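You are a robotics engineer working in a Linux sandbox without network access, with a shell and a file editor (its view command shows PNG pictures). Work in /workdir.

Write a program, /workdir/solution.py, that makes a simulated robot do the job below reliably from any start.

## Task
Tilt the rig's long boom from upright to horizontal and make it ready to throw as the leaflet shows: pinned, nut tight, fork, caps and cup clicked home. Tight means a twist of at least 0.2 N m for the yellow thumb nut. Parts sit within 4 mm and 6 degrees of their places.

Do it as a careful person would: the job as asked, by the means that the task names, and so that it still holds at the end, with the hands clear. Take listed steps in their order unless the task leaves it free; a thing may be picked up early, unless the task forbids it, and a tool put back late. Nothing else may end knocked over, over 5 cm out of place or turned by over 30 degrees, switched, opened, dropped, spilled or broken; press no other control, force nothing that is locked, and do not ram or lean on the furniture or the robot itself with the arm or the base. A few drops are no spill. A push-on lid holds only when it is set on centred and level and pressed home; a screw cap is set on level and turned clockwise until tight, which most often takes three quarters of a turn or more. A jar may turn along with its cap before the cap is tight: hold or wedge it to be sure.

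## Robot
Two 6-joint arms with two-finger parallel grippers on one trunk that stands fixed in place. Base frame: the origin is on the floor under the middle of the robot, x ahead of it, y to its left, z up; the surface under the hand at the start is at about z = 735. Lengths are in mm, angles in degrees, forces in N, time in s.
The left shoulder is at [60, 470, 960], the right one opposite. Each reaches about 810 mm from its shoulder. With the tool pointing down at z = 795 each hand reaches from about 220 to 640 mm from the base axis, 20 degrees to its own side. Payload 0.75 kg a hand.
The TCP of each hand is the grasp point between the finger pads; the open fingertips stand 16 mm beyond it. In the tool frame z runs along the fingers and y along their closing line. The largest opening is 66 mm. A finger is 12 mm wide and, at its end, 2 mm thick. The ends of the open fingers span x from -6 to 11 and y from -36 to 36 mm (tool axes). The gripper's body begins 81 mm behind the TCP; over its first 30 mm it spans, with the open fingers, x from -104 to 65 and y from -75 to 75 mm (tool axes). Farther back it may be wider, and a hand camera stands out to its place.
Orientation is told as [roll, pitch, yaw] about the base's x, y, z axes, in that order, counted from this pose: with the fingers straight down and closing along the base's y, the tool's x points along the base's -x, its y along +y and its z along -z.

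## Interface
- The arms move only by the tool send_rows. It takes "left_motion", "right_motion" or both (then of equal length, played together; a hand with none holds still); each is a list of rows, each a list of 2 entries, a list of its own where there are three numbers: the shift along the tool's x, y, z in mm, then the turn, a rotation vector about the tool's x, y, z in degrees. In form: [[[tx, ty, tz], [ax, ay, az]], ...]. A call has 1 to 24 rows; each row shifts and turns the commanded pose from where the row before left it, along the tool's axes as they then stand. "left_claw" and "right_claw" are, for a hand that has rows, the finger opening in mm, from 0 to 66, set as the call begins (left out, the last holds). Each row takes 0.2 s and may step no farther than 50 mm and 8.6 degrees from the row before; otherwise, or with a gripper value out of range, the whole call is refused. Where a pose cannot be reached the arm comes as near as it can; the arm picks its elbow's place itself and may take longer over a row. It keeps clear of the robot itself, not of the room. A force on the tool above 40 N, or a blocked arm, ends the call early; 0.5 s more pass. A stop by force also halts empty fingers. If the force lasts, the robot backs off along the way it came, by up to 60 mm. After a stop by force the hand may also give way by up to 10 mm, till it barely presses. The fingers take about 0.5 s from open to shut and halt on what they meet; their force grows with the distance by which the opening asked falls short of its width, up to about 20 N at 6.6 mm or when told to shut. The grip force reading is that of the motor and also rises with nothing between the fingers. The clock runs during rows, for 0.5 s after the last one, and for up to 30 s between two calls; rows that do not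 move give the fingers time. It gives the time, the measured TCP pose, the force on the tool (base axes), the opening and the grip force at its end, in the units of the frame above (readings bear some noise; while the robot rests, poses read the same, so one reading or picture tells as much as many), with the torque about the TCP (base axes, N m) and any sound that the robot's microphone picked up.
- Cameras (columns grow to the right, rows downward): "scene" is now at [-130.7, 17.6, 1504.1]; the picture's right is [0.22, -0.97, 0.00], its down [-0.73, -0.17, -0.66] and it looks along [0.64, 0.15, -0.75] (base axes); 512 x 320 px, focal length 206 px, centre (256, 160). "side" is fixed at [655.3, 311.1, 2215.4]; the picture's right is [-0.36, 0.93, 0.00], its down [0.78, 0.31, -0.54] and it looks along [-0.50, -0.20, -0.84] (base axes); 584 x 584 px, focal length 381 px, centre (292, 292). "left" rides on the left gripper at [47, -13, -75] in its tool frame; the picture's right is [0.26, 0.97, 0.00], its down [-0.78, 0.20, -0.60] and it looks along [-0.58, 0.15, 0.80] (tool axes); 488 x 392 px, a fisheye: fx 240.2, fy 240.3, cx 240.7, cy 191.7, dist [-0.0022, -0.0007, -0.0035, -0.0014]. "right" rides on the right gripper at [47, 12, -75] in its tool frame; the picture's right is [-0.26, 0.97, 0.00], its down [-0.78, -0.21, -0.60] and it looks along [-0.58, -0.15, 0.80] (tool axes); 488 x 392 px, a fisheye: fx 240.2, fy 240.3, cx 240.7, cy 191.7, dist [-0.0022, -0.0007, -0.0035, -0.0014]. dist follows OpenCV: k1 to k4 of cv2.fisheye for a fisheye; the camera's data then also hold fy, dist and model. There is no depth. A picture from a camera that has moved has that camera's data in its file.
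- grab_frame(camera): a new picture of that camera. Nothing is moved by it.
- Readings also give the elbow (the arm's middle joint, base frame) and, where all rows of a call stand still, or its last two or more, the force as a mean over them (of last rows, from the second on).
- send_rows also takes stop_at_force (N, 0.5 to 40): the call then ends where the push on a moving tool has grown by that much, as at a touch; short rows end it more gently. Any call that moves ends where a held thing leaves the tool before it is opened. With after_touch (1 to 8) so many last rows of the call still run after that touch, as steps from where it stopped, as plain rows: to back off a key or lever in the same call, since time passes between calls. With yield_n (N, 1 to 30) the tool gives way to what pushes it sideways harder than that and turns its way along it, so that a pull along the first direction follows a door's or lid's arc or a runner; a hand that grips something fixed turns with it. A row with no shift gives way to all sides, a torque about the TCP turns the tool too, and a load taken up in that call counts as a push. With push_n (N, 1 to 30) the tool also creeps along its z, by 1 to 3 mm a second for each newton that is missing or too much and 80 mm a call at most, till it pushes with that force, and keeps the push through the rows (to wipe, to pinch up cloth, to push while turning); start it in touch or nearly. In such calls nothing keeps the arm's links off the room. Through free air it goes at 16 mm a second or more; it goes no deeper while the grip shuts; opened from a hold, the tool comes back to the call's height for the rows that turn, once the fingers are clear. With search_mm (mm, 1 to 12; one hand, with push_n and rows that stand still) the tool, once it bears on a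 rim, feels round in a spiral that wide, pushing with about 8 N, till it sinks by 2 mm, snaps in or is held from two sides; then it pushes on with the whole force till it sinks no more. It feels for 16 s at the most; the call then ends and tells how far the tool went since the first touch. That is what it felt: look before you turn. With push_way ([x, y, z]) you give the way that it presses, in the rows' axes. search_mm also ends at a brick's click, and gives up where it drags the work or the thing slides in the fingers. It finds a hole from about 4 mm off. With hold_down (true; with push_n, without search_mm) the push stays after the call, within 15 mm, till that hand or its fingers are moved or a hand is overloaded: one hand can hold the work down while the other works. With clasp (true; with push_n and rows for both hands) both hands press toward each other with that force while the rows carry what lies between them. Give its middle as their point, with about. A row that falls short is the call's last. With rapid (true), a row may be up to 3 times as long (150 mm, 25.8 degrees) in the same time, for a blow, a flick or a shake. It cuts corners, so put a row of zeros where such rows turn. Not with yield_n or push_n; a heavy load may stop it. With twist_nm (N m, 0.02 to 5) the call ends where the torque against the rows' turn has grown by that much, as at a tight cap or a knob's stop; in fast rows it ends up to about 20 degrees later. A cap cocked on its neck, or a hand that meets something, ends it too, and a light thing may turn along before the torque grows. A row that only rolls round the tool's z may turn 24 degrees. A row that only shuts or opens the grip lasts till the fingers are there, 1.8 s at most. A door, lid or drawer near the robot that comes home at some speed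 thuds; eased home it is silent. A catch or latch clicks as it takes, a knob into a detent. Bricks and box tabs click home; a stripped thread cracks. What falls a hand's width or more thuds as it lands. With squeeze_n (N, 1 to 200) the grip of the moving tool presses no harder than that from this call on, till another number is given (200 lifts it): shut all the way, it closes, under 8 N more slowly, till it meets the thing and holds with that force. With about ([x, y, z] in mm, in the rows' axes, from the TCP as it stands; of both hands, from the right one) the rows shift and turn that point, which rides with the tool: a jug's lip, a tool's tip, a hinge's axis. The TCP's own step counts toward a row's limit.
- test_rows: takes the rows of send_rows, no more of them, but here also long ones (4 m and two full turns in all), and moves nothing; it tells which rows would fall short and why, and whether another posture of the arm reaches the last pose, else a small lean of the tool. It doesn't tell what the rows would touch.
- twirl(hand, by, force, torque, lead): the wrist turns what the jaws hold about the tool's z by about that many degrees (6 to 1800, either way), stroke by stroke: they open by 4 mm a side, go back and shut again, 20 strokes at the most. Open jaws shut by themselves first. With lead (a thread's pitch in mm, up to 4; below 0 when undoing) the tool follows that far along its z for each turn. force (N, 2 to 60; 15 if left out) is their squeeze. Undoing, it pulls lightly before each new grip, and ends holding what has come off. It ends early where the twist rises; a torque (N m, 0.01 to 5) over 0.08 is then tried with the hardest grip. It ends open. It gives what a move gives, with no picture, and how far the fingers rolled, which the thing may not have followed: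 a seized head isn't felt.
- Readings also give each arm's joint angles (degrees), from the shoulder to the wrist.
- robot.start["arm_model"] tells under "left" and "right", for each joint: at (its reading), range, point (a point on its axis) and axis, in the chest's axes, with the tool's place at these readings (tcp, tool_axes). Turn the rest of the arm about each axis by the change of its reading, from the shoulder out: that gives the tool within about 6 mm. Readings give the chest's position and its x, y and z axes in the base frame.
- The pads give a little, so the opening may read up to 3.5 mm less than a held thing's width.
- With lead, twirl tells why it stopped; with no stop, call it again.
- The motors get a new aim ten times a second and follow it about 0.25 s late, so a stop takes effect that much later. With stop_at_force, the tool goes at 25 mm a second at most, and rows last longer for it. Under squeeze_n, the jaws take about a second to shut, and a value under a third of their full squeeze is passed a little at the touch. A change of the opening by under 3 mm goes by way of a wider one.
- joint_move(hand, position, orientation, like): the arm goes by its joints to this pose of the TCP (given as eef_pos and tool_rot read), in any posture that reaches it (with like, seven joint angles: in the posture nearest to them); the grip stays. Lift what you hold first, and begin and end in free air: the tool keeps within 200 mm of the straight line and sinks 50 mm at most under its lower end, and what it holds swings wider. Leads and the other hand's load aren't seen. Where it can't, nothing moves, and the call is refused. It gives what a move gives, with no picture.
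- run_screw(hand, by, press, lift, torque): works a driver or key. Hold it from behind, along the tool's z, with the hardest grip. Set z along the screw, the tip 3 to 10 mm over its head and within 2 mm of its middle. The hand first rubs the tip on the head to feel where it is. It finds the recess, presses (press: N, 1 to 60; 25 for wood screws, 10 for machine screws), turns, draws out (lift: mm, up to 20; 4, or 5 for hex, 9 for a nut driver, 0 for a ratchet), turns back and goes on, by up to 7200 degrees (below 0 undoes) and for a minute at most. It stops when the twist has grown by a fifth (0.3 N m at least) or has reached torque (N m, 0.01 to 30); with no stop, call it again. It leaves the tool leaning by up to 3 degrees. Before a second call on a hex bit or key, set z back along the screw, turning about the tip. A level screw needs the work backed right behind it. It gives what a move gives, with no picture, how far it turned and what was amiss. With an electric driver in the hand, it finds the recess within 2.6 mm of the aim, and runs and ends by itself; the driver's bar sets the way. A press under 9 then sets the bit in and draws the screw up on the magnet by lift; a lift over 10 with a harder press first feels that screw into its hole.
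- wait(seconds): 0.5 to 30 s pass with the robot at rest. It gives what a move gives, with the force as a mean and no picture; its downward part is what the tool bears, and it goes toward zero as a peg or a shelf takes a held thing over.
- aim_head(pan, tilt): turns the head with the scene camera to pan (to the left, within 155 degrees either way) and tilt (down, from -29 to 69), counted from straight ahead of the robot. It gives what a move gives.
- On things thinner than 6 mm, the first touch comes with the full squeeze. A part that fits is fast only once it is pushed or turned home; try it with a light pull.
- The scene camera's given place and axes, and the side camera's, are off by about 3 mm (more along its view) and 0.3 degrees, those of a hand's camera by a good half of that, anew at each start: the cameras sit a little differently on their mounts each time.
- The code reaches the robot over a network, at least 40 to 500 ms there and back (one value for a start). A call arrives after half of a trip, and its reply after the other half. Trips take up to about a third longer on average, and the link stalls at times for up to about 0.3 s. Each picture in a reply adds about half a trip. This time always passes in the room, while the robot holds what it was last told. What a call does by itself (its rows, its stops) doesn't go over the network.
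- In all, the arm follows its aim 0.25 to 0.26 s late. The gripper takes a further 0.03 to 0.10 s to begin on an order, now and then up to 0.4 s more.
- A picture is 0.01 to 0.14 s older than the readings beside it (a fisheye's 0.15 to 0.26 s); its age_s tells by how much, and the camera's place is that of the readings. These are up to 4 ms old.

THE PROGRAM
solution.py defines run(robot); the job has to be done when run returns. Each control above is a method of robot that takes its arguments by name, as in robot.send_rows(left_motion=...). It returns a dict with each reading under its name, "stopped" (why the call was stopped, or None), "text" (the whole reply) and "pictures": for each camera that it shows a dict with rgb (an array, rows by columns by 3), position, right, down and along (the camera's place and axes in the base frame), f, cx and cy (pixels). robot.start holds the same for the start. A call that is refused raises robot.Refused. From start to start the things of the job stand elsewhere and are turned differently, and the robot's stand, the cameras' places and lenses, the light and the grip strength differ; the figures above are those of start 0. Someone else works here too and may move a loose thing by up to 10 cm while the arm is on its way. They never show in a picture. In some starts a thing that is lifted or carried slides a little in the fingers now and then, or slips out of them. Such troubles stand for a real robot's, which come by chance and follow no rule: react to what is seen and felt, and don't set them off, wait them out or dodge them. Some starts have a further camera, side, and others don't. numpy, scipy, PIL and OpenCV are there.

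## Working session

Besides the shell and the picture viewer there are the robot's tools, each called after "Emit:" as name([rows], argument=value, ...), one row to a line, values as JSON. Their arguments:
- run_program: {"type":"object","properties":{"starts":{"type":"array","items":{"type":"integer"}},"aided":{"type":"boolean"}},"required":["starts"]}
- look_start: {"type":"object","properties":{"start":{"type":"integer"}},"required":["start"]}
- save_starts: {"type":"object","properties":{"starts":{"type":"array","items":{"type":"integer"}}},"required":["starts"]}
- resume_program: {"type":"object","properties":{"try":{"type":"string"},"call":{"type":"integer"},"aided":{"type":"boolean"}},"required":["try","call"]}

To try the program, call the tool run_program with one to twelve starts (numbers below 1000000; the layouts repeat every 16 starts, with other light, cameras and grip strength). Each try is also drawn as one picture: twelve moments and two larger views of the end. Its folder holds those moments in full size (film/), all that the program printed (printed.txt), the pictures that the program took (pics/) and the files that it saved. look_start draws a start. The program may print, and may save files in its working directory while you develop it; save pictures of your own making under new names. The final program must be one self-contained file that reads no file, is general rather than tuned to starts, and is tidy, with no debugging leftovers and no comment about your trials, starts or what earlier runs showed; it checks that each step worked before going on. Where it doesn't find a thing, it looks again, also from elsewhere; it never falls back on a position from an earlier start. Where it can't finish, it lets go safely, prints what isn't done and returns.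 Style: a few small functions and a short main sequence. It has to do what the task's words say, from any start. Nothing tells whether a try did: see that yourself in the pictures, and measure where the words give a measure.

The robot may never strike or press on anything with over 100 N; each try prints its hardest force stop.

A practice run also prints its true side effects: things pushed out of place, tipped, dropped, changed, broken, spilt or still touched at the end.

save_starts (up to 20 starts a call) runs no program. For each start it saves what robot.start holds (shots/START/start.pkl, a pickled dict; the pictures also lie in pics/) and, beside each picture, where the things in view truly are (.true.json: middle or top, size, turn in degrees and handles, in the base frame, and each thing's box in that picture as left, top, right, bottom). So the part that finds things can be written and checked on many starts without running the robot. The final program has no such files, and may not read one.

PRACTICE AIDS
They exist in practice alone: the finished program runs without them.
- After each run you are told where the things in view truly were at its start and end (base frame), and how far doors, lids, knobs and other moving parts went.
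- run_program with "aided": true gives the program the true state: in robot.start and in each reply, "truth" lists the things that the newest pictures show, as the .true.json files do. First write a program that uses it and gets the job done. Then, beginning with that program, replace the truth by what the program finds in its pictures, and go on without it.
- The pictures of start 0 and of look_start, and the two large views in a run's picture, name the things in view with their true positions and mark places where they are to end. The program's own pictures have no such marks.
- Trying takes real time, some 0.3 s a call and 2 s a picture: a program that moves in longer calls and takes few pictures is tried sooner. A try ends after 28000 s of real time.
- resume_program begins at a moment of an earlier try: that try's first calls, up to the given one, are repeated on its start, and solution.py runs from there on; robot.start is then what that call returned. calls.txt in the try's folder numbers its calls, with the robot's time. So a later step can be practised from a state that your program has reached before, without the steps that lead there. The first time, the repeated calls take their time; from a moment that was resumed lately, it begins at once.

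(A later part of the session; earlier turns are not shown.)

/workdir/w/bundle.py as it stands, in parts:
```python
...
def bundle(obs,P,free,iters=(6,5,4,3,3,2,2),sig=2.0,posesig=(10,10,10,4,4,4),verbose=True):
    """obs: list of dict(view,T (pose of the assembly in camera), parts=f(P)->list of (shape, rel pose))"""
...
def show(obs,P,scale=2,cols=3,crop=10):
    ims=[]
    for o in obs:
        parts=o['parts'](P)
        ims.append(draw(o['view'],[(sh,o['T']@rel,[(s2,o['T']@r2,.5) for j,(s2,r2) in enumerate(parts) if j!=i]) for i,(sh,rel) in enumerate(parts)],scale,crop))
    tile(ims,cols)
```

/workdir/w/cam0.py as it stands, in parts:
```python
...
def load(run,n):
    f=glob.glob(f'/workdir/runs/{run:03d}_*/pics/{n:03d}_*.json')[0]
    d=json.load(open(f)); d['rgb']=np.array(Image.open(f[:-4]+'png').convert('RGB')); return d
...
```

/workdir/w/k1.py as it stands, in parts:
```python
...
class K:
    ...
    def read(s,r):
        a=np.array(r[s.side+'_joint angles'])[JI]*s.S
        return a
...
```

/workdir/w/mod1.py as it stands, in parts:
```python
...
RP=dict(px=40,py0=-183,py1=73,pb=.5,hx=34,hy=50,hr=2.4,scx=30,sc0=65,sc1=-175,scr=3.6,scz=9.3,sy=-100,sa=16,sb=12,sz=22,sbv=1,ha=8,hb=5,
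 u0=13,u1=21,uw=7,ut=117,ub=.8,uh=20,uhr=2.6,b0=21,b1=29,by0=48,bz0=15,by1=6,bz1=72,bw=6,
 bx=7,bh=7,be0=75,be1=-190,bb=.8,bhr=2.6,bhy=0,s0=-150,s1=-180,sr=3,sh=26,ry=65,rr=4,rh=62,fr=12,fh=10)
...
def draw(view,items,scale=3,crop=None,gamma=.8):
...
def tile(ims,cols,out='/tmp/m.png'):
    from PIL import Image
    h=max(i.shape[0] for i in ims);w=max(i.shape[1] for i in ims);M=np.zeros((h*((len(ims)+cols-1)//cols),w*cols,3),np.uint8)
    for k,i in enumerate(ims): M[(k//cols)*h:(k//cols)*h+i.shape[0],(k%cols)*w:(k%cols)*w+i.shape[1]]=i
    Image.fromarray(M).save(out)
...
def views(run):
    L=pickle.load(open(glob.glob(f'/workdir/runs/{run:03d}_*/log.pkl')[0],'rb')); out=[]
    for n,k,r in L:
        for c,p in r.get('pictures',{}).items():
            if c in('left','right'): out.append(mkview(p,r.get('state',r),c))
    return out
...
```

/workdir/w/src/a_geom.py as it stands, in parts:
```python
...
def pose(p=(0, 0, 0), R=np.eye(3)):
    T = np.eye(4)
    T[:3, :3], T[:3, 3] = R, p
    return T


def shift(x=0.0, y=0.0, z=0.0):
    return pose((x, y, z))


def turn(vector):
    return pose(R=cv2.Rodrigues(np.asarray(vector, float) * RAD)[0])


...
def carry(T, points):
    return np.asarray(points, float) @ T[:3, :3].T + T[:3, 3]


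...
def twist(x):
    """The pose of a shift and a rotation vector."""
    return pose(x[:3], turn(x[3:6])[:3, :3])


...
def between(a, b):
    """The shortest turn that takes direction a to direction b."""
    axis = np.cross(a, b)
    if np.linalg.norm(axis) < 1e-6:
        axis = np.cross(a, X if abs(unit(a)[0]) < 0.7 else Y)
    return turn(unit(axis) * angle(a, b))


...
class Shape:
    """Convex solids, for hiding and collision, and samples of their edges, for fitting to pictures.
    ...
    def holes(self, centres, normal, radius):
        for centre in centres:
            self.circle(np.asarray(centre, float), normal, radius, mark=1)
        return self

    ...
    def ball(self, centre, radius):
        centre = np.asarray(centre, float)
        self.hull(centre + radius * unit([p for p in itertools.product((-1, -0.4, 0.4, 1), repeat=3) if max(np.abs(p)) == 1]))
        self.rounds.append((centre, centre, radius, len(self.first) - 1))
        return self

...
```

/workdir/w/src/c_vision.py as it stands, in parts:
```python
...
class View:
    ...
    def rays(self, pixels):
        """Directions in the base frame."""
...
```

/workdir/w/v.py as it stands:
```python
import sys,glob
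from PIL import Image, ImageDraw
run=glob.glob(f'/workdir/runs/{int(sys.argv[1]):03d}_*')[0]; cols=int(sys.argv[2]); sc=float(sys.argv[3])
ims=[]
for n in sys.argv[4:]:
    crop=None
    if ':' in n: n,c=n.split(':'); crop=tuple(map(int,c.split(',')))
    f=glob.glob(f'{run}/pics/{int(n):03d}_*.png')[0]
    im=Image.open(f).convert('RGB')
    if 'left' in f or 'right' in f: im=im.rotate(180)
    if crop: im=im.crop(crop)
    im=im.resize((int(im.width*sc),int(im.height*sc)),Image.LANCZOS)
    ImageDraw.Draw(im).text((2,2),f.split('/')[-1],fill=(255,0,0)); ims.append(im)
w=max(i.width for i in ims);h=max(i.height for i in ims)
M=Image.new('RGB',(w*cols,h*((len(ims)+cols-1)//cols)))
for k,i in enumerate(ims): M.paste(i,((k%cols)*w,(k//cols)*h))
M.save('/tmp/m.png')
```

View /workdir/start0/pics/000_scene.png

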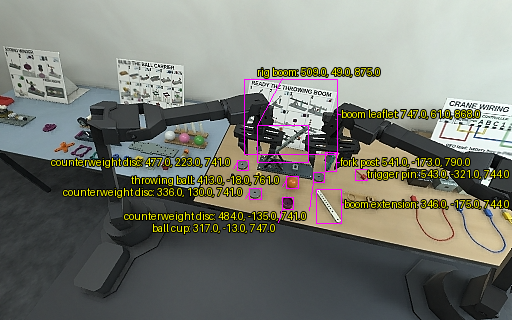

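```bash
cd /workdir; cat solution.py; ls runs/005_start4 runs/005_start4/pics; ls shots/4/pics; cat shots/4/pics/*scene*.true.json | head -c 5000; ls pics; ls /tmp/*.pkl
```

```text
import sys; sys.path.insert(0,'/workdir/w')
from k1 import *
def run(robot):
    robot=Log(robot)
    L = H2(robot, 'left'); R = H2(robot, 'right')
    R.jm([330,-330,1000],aim(20,0))
    for t,az,tl,d in [([339,96,750],-50,0,125),([339,96,750],-50,30,125),([366,164,742],-40,0,118),([366,164,742],-20,30,122),([266,173,742],-50,0,118),([266,173,742],-20,30,122),([282,302,742],-30,0,118),([282,302,742],0,30,122)]:
        L.vw(t,aim(az,tl),d)
    L.jm([300,250,960],aim(-30,0))
    for t,az,tl,d in [([459,100,743],0,0,280),([459,100,743],-30,10,300),([459,80,743],0,25,230),([459,100,743],-50,20,330),([459,120,743],20,20,250),([459,160,743],-90,10,300),([459,100,743],-10,-15,330)]:
        L.vw(t,aim(az,tl),d)
    L.jm([300,330,1000],aim(-20,0))
    for t,az,tl,d in [([409,-181,744],20,0,118),([409,-181,744],70,30,122),([409,-181,744],-20,30,122),([298,-64,744],20,0,150),([320,-10,744],69,25,125),([280,-110,744],0,25,125)]:
        R.vw(t,aim(az,tl),d)
    R.jm([400,-150,950],aim(20,20))
    for t,az,tl,d in [([535,-122,800],-20,30,190),([535,-122,800],20,35,190),([535,-122,800],59,35,190),([535,-122,830],59,15,150),([459,25,750],60,20,200),([459,25,750],20,25,200),([459,60,743],0,10,260),([459,60,743],30,10,330),([459,20,743],90,10,240)]:
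        R.vw(t,aim(az,tl),d)
    R.jm([330,-200,950],aim(20,0))
    for o in (40,20,0):
        R.go(R.cp,R.cR,claw=o,still=4); robot.grab_frame(camera='right')
    robot.save()
runs/005_start4:
calls.txt
film
film.png
log.pkl
pics
printed.txt
solution.py

runs/005_start4/pics:
000_left.json
000_left.png
000_right.json
000_right.png
000_scene.json
000_scene.png
000_side.json
000_side.png
003_left.json
003_left.png
006_left.json
006_left.png
008_left.json
008_left.png
010_left.json
010_left.png
013_left.json
013_left.png
016_left.json
016_left.png
018_left.json
018_left.png
022_left.json
022_left.png
024_left.json
024_left.png
027_left.json
027_left.png
029_left.json
029_left.png
031_left.json
031_left.png
034_left.json
034_left.png
037_right.json
037_right.png
040_right.json
040_right.png
042_right.json
042_right.png
045_right.json
045_right.png
047_right.json
047_right.png
049_right.json
049_right.png
053_right.json
053_right.png
055_right.json
055_right.png
058_right.json
058_right.png
060_right.json
060_right.png
062_right.json
062_right.png
065_right.json
065_right.png
067_right.json
067_right.png
071_right.json
071_right.png
073_right.json
073_right.png
075_right.json
075_right.png
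000_left.json
000_left.png
000_left.true.json
000_right.json
000_right.png
000_right.true.json
000_scene.json
000_scene.png
000_scene.true.json
000_side.json
000_side.png
000_side.true.json
{"time_s": 0.0, "things": [{"name": "trigger pin", "centre": [409.0, -181.0, 744.0], "size": [18.0, 60.0, 18.0], "yaw": -161.0, "tilt": 0, "foot_top_z": [735.0, 753.0], "box": [301, 174, 314, 180]}, {"name": "boom extension", "centre": [298.0, -64.0, 744.0], "size": [157.0, 18.0, 18.0], "yaw": 69.0, "tilt": 0, "foot_top_z": [735.0, 753.0], "box": [264, 188, 300, 206]}, {"name": "throwing ball", "centre": [463.0, -412.0, 761.0], "size": [52.0, 52.0, 52.0], "yaw": 90.0, "tilt": 0, "foot_top_z": [735.0, 787.0], "box": [354, 161, 367, 173]}, {"name": "counterweight disc", "centre": [253.0, 82.0, 741.0], "size": [50.0, 50.0, 12.0], "yaw": 77.0, "tilt": 0, "foot_top_z": [735.0, 747.0], "box": [239, 198, 251, 210]}, {"name": "counterweight disc", "centre": [404.0, 321.0, 741.0], "size": [50.0, 50.0, 12.0], "yaw": 114.0, "tilt": 0, "foot_top_z": [735.0, 747.0], "box": [190, 165, 202, 175]}, {"name": "counterweight disc", "centre": [282.0, 302.0, 741.0], "size": [50.0, 50.0, 12.0], "yaw": 59.0, "tilt": 0, "foot_top_z": [735.0, 747.0], "box": [187, 188, 200, 200]}, {"name": "fork post", "centre": [535.0, -122.0, 790.0], "size": [18.0, 32.0, 111.0], "yaw": -121.0, "tilt": 0, "foot_top_z": [735.0, 846.0], "box": [291, 136, 300, 156]}, {"name": "locking cap", "centre": [266.0, 173.0, 742.0], "size": [15.0, 15.0, 14.0], "yaw": -64.0, "tilt": 0, "foot_top_z": [735.0, 749.0]}, {"name": "locking cap", "centre": [402.0, -25.0, 742.0], "size": [15.0, 15.0, 14.0], "yaw": -158.0, "tilt": 0, "foot_top_z": [735.0, 749.0]}, {"name": "ball cup", "centre": [339.0, 96.0, 747.0], "size": [46.0, 46.0, 24.0], "yaw":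 114.0, "tilt": 0, "foot_top_z": [735.0, 759.0], "box": [238, 179, 249, 191]}, {"name": "yellow thumb nut", "centre": [366.0, 164.0, 742.0], "size": [26.0, 26.0, 15.0], "yaw": -179.0, "tilt": 0, "foot_top_z": [735.0, 750.0], "box": [226, 176, 232, 182]}, {"name": "rig boom", "centre": [459.0, 99.0, 875.0], "handles": [[459.0, 53.0, 937.0]], "moves": "turns", "axis": [-1.0, 0.0, 0.0], "pivot": [459.0, 125.0, 835.0], "now": 55.0, "shut_open": [-8.0, 58.0], "box": [220, 121, 268, 161]}, {"name": "red plug", "centre": [405.0, -478.0, 742.0], "size": [16.0, 14.0, 48.0], "yaw": -90.0, "tilt": 90, "foot_top_z": [735.0, 749.0], "box": [374, 177, 380, 186]}]}/tmp/P.pkl
```

```bash
cd /workdir/w; python v.py 5 3 1.2 3 6 8 10 13 16 18 37 40; python -c "
import pickle;print({k:round(float(v),2) for k,v in pickle.load(open('/tmp/P.pkl','rb')).items()})"; cp /tmp/P.pkl /workdir/w/P_rig.pkl
```

```text
{'px': 41.83, 'py0': -184.83, 'py1': 75.07, 'pb': 0.5, 'hx': 34.05, 'hy': 50.0, 'hr': 2.35, 'scx': 29.96, 'sc0': 64.95, 'sc1': -174.84, 'scr': 3.64, 'scz': 9.55, 'sy': -99.94, 'sa': 16.34, 'sb': 12.25, 'sz': 22.16, 'sbv': 1.0, 'ha': 8.32, 'hb': 5.34, 'u0': 13.85, 'u1': 22.11, 'uw': 6.22, 'ut': 114.12, 'ub': 0.8, 'uh': 20.54, 'uhr': 1.68, 'b0': 21.96, 'b1': 30.13, 'by0': 40.05, 'bz0': 13.09, 'by1': 5.95, 'bz1': 71.48, 'bw': 4.87, 'bx': 7.98, 'bh': 5.9, 'be0': 82.07, 'be1': -192.79, 'bb': 0.8, 'bhr': 2.41, 'bhy': -0.41, 's0': -148.1, 's1': -184.0, 'sr': 2.71, 'sh': 24.34, 'ry': 65.06, 'rr': 3.75, 'rh': 57.17, 'fr': 11.96, 'fh': 8.89, 'ang': 54.98, 'pz': 100.0}
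```

View /tmp/m.png

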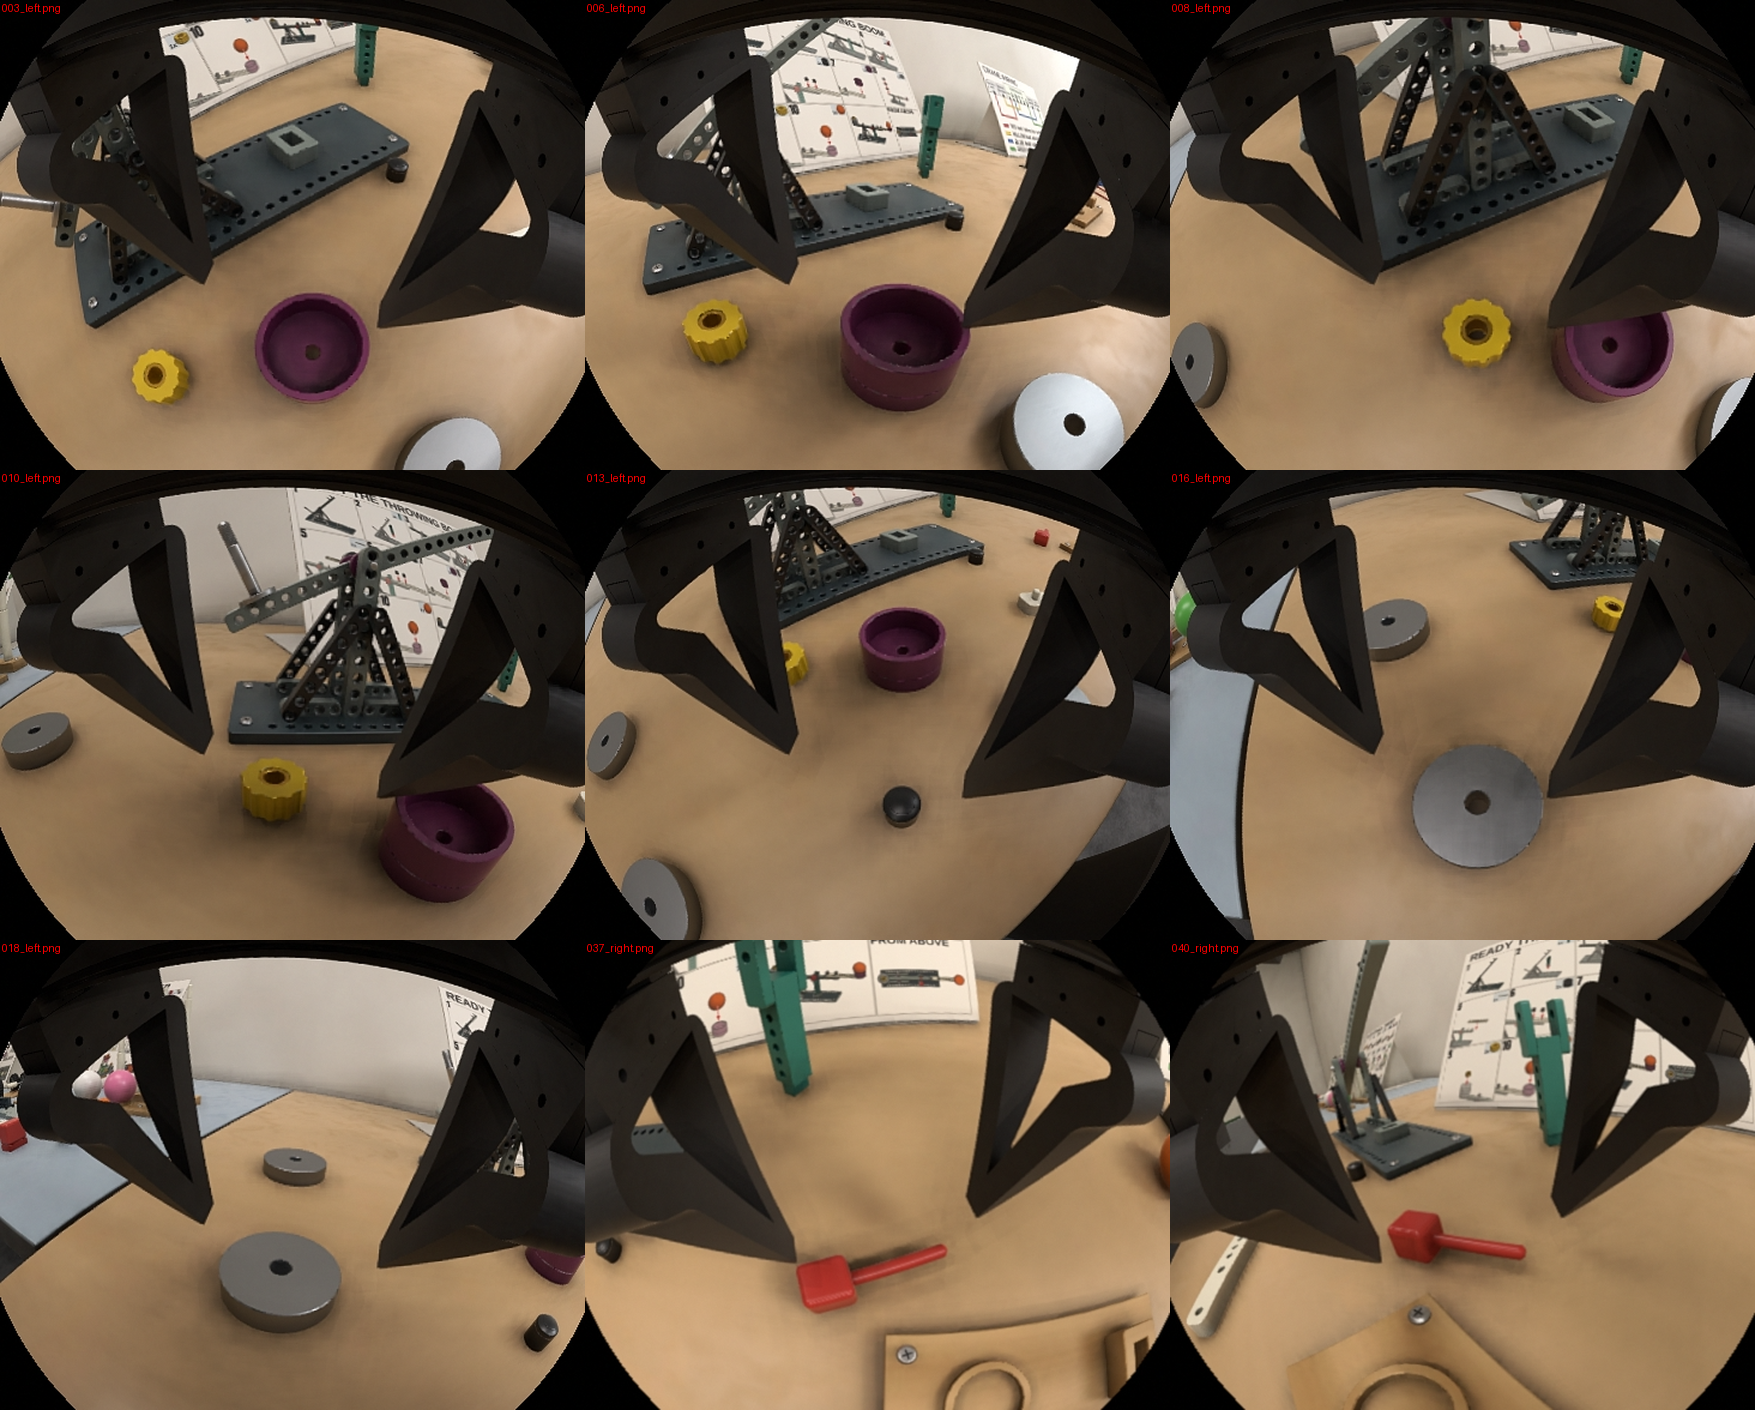

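```bash
cd /workdir/w; python v.py 5 3 1.25 42 45 47 49 53 55 58 60 62
```

```text
(no output)
```

View /tmp/m.png

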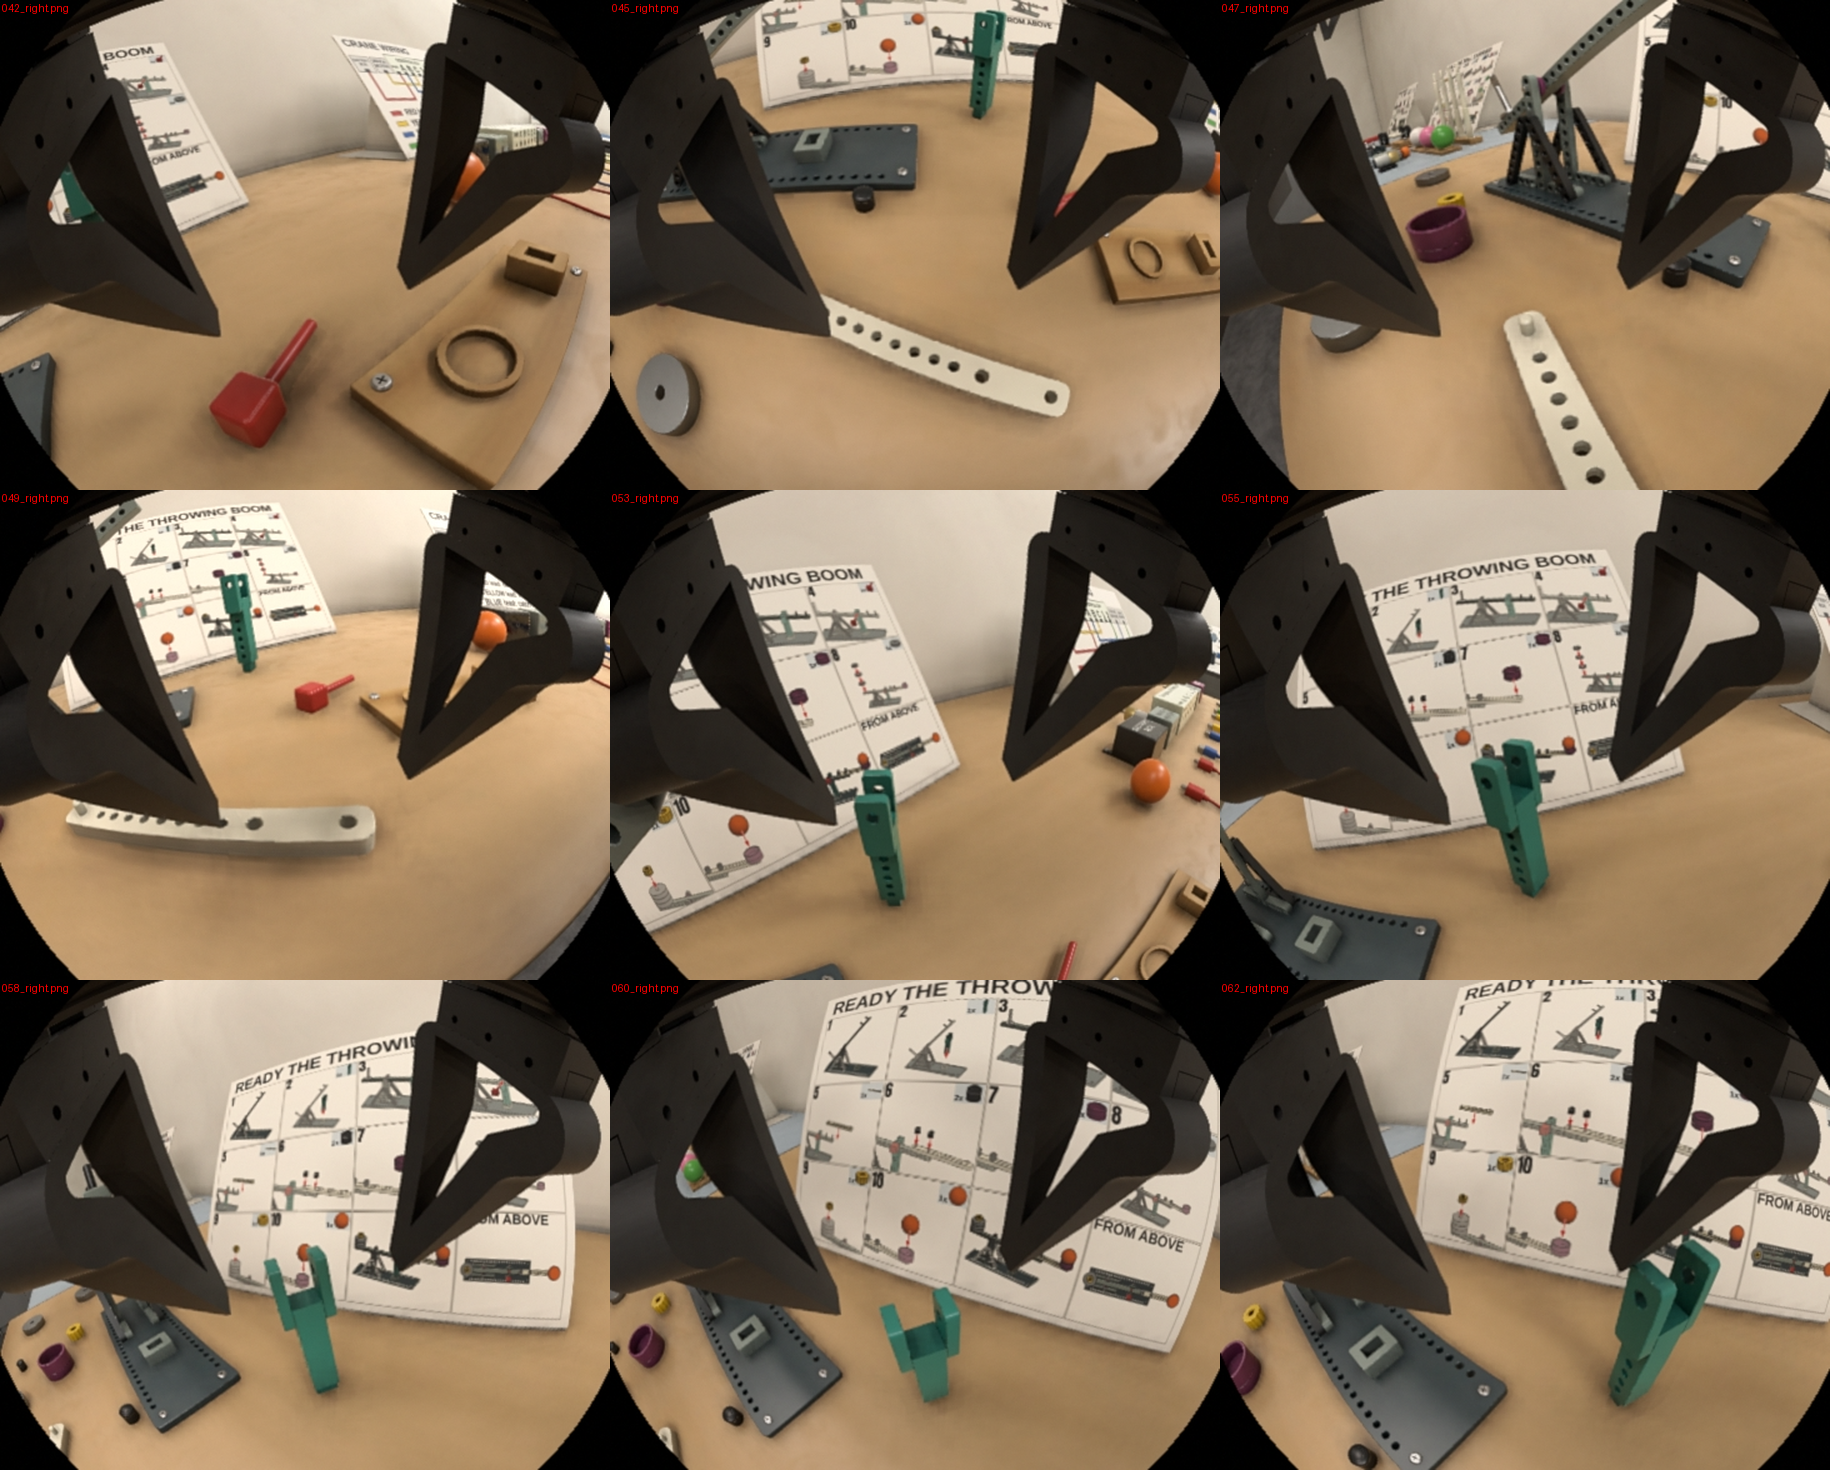

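```bash
cd /workdir/w; cat > mod2.py <<'EOF'
from bundle import *
import json
RP.update({k:float(v) for k,v in pickle.load(open('/workdir/w/P_rig.pkl','rb')).items()})
PP=dict(ta=8,tb=5,tz=14,fa=9,fb=8,fs=86,p0=9,p1=16,pw=9,pz0=72,pz1=111,ph=92,phr=3,fh=24,fhr=2.4,fhp=10,
 hb=9,hv=2,pr=2.4,pl=51,
 ew=9,e0=-9,e1=148,eh=10,eh0=0,eh1=36,ehr=3.3,es=52,esp=10,esr=2.4,eg=139,egr=3,egz=18,
 cr=7.5,ch=14,cv=2,
 ur=23,uh=24,ui=20,uf=8,uo=3.3,uv=.5,
 dr=25,dh=12,do=4.5,dv=.7,
 nr=12.5,nh=15,no=4.5,nv=.8)
def fork(p):
    s=Shape().box((-p['ta'],p['ta']),(-p['tb'],p['tb']),(0,p['tz']+1),.5).box((-p['fa'],p['fa']),(-p['fb'],p['fb']),(p['tz'],p['fs']),.8)
    for g in (-1,1): s.holes([(g*p['fa'],0,p['fh']+p['fhp']*k) for k in range(5)],g*X,p['fhr'])
    for g in (-1,1):
        s.box((g*p['p0'],g*p['p1']),(-p['pw'],p['pw']),(p['pz0'],p['pz1']),1.2)
        s.holes([(g*p['p1'],0,p['ph'])],g*X,p['phr']).holes([(g*p['p0'],0,p['ph'])],-g*X,p['phr'])
    return s
def pin(p):
    b=p['hb']; return Shape().box((-b,b),(-b,b),(-b,b),p['hv']).rod((b,0,0),(p['pl']-p['pr'],0,0),p['pr'],(None,None)).ball((p['pl']-p['pr'],0,0),p['pr'])
def ext(p):
    s=Shape().box((-p['ew'],p['ew']),(-p['e1'],-p['e0']),(0,p['eh']),.6,corner=4)
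    s.holes([(0,-p['eh0'],p['eh']),(0,-p['eh1'],p['eh'])],Z,p['ehr']).holes([(0,-p['es']-p['esp']*k,p['eh']) for k in range(8)],Z,p['esr'])
    return s.rod((0,-p['eg'],p['eh']),(0,-p['eg'],p['egz']),p['egr'],(None,.5))
def cap(p): return Shape().rod((0,0,0),(0,0,p['ch']),p['cr'],(.3,p['cv']))
def cup(p): return Shape().rod((0,0,0),(0,0,p['uh']),p['ur'],(p['uv'],p['uv'])).holes([(0,0,p['uh'])],Z,p['ui']).holes([(0,0,p['uf'])],Z,p['uo'])
def disc(p): return Shape().rod((0,0,0),(0,0,p['dh']),p['dr'],(p['dv'],p['dv'])).holes([(0,0,p['dh'])],Z,p['do'])
def nut(p): return Shape().rod((0,0,0),(0,0,p['nh']),p['nr'],(p['nv'],p['nv'])).holes([(0,0,p['nh'])],Z,p['no'])
def aimat(v,T,local,pix,sc):
    "turn the camera so that this local point lies at pix (in the rotated, scaled picture)"
    pix=np.array([487,391])-np.array(pix)/sc
    d=v.rays(pix); want=carry(T,local)-v.pose[:3,3]
    v.pose=pose(v.pose[:3,3],between(d,want)[:3,:3]@v.pose[:3,:3])
EOF
cat > /tmp/f1.py <<'EOF'
import sys; sys.path.insert(0,'/workdir/w')
from mod2 import *
V=views(5); names=[0,0,3,6,8,10,13,16,18,22,24,27,29,31,34,37,40,42,45,47,49,53,55,58,60,62,65,67,71,73,75]
print(len(V),len(names)); V=dict(zip(names,V))
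T=shift(535,-122,735)@turn([0,0,-121+90])
parts=lambda p:[(fork(p),np.eye(4))]
obs=[]
import copy
for n,pix in [(45,(978-610,117)),(49,(248,670-490)),(53,(893-610,905-490)),(55,(1533-1220,893-490)),(58,(326,1390-980)),(60,(932-610,1398-980)),(62,(1622-1220,1400-980))]:
    v=V[n]; aimat(v,T,[0,0,0],pix,1.25); C=inv(v.pose)@T; S=fork(PP)
    x,_,sh,am=fit([(v,S,lambda x:C@twist(x),lambda x:[])],[8,8,8,4,4,4],None,(10,6,4,3)); print(n,x.round(1),sh,am)
    obs.append(dict(view=v,T=C@twist(x),T0=C,parts=parts))
P=bundle(obs,PP,'ta tb tz fa fb fs p0 p1 pw pz0 ph phr fh fhr fhp'.split(),iters=(5,4,3,3,2,2))
show(obs,P,5,4,12)
EOF
python /tmp/f1.py
```

```text
31 31
45 [-5.7 -2.8  0.7 -1.6 -1.3  2.1] 0.6939379931789667 95.4903824986313
49 [-7.  -6.1 -2.  -2.1 -2.1  2.9] 0.7030855375045483 84.37030412504207
53 [-0.4 -1.   4.4 -1.2 -0.9  5.8] 0.6091012566127478 109.36485292958143
55 [-2.4 -4.6  2.9 -2.2 -1.   4.9] 0.6498550855043493 145.411508290849
58 [ 1.1  4.   0.2  2.3 -2.5  2.3] 0.8213366609663443 86.6945565650549
60 [ 1.9  2.9  1.4  0.6 -1.   3.6] 0.8087486914657274 75.51128304786343
62 [-1.  -0.2  1.5 -1.2  1.5  4.5] 0.624394141515743 148.1121442416927
rms [0.3 0.2 0.3 0.2 0.2 0.3 0.2]
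ta=8.54(0.48), tb=4.01(0.34), tz=12.20(0.77), fa=8.81(0.12), fb=8.82(0.11), fs=84.58(0.27), p0=8.91(0.14), p1=16.18(0.21), pw=8.81(0.10), pz0=71.04(0.39), ph=92.20(0.75), phr=3.73(0.55), fh=22.42(0.73), fhr=2.30(0.11), fhp=9.70(0.15)
```

View /tmp/m.png

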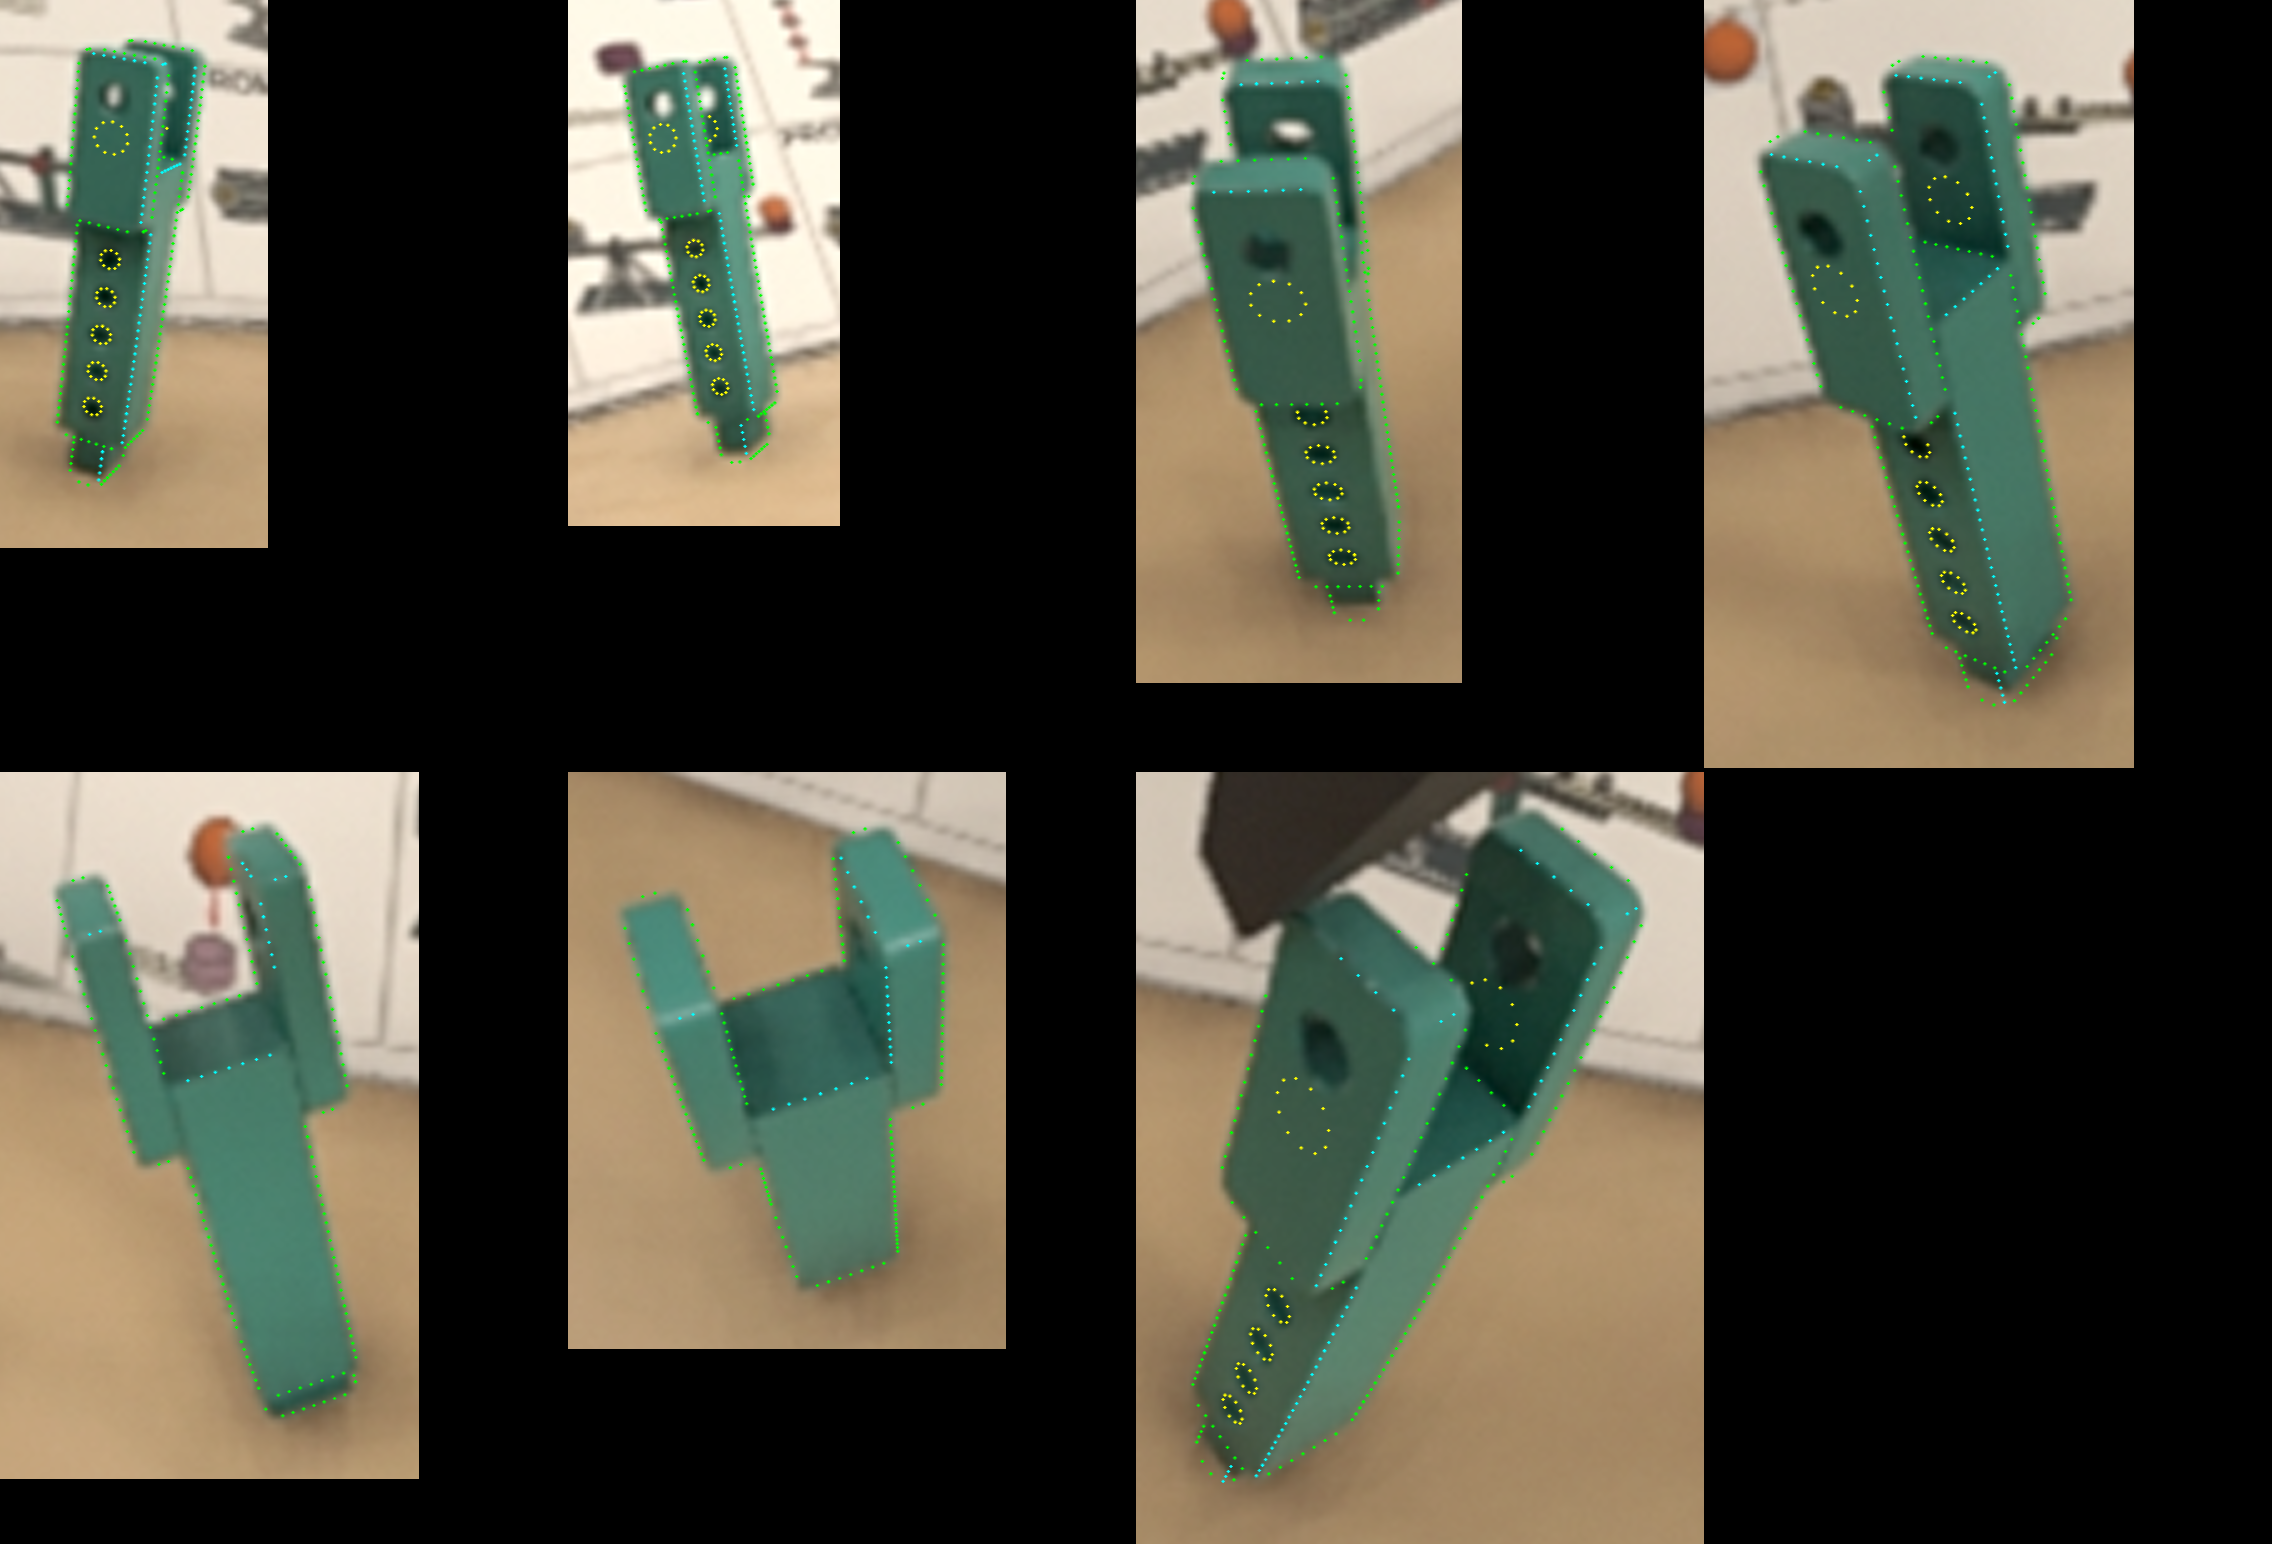

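```bash
cd /workdir/w; sed -i 's/ta=8,tb=5,tz=14,fa=9,fb=8,fs=86,p0=9,p1=16,pw=9,pz0=72,pz1=111,ph=92,phr=3,fh=24/ta=7.5,tb=4.5,tz=10,fa=9,fb=9,fs=84,p0=9,p1=16,pw=9,pz0=70,pz1=111,ph=101,phr=3.3,fh=20/' mod2.py; sed -i "s/fh fhr fhp'/fh fhr'/; s/show(obs,P,5,4,12)/show(obs,P,3,7,8)/" /tmp/f1.py; python /tmp/f1.py; cp /tmp/m.png /tmp/m1.png
cat > /tmp/f2.py <<'EOF'
import sys; sys.path.insert(0,'/workdir/w')
from mod2 import *
V=views(5); names=[0,0,3,6,8,10,13,16,18,22,24,27,29,31,34,37,40,42,45,47,49,53,55,58,60,62,65,67,71,73,75]
V=dict(zip(names,V)); ims=[]
def do(f,T,local,lst,free,sig=(8,8,8,4,4,4),sc=4):
    parts=lambda p:[(f(p),np.eye(4))]; obs=[]
    for n,pix,s in lst:
        v=V[n]; v.pose=v.read.copy(); aimat(v,T,local,pix,s); C=inv(v.pose)@T; S=f(PP)
        x,_,sh,am=fit([(v,S,lambda x:C@twist(x),lambda x:[])],sig,None,(10,6,4,3)); print(n,x.round(1),round(sh,2),round(am))
        obs.append(dict(view=v,T=C@twist(x),T0=C,parts=parts))
    P=bundle(obs,PP,free.split(),iters=(5,4,3,3,2,2))
    for o in obs: ims.append(draw(o['view'],[(f(P),o['T'],[])],sc,6))
do(pin,shift(409,-181,744)@turn([0,0,-71])@shift(x=-21)@turn([0,0,0]),[0,0,0],[(37,(827-585,1283-940),1.2),(40,(1415-1170,1236-940),1.2),(42,(249,406),1.25),(49,(311,696-490),1.25)],'hv pr pl',(8,8,8,4,4,8))
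do(cup,shift(339,96,735),[0,0,24],[(3,(313,346),1.2),(6,(905-585,322),1.2),(13,(902-585,635-470),1.2)],'uh ui uf uo',sc=3)
do(nut,shift(366,164,735),[0,0,15],[(3,(156,375),1.2),(6,(712-585,321),1.2),(8,(1476-1170,331),1.2),(10,(274,778-470),1.2)],'nr no')
do(cap,shift(266,173,735),[0,0,14],[(13,(902-585,803-470),1.2)],'cr cv')
do(disc,shift(282,302,735),[0,0,12],[(16,(1477-1170,803-470),1.2),(18,(280,1268-940),1.2)],'dh do',sc=3)
tile(ims,5)
EOF
python /tmp/f2.py
```

```text
31 31
45 [ 6.   1.8 -0.7 -1.6 -1.4  2. ] 0.8015277966207498 91.76898789479984
49 [ 4.2  0.1 -0.9 -2.4 -1.6  1.7] 0.7895107268785423 82.10545655739676
53 [ 5.2 -0.5  2.5 -1.4 -2.4  4.4] 0.6948156692497003 112.90988631945848
55 [ 2.3  0.9  2.2 -0.2 -2.8  3.9] 0.8099527369729419 142.19493791312306
58 [ 1.   3.4  0.8  1.5 -2.4  1.8] 0.8647744792528328 86.83577546153629
60 [ 1.9  4.   1.4  1.2 -0.9  3.4] 0.8501989573050871 72.46251467272823
62 [2.  2.5 0.9 0.1 0.1 4.3] 0.7859745426386241 149.6924033209912
rms [0.2 0.2 0.3 0.2 0.2 0.3 0.2]
ta=7.67(0.34), tb=4.85(0.28), tz=10.58(0.48), fa=8.97(0.11), fb=9.10(0.09), fs=83.87(0.24), p0=9.12(0.13), p1=16.50(0.19), pw=9.05(0.09), pz0=69.74(0.33), ph=100.41(0.21), phr=3.08(0.11), fh=19.69(0.37), fhr=2.35(0.11)
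37 [-1.1 -0.  -3.7  0.3 -4.8  2.8] 0.52 72
40 [-1.7  2.3 -2.4  4.2  0.3  3.4] 0.51 70
42 [-2.1 -2.5  2.   0.9  1.  12.6] 0.49 65
49 [-0.9 -1.1 -0.1 -1.6 -2.7  9.7] 0.8 29
rms [0.2 0.4 0.3 0.2]
hv=1.88(0.66), pr=2.89(0.07), pl=51.20(1.04)
3 [ 1.8 -1.5 -1.9 -2.4 -0.9  0. ] 0.85 142
6 [-4.6  4.   7.  -5.2 -4.7 -0. ] 0.81 150
13 [-7.2  4.3 10.1 -8.3 -0.9 -0. ] 0.86 111
rms [0.3 0.3 0.2]
uh=24.04(0.23), ui=19.95(0.05), uf=9.74(0.27), uo=3.35(0.11)
3 [ 3.8  3.5 -5.4  1.3 -3.4 -0. ] 0.69 50
6 [ 3.8 -1.2 -1.8 -4.1 -2.1 -0.2] 0.56 57
8 [ 2.6 -1.2 -2.7 -0.9 -3.9  0.1] 0.62 55
10 [ 8.8 -3.7 -4.6 -6.2 -5.1  0. ] 0.58 58
rms [0.4 0.4 0.4 0.4]
nr=13.06(0.27), no=4.38(0.11)
13 [ 1.6 -1.4 -3.6 -2.  -1.4 -0. ] 0.88 27
rms [0.2]
cr=7.28(0.60), cv=1.63(1.11)
16 [ 2.7 -1.3 -4.6 -3.6 -4.  -0.3] 0.73 89
18 [ 3.1 -0.6 -1.7 -2.8 -2.  -0. ] 0.83 91
rms [0.3 0.2]
dh=11.77(0.29), do=4.74(0.09)
```

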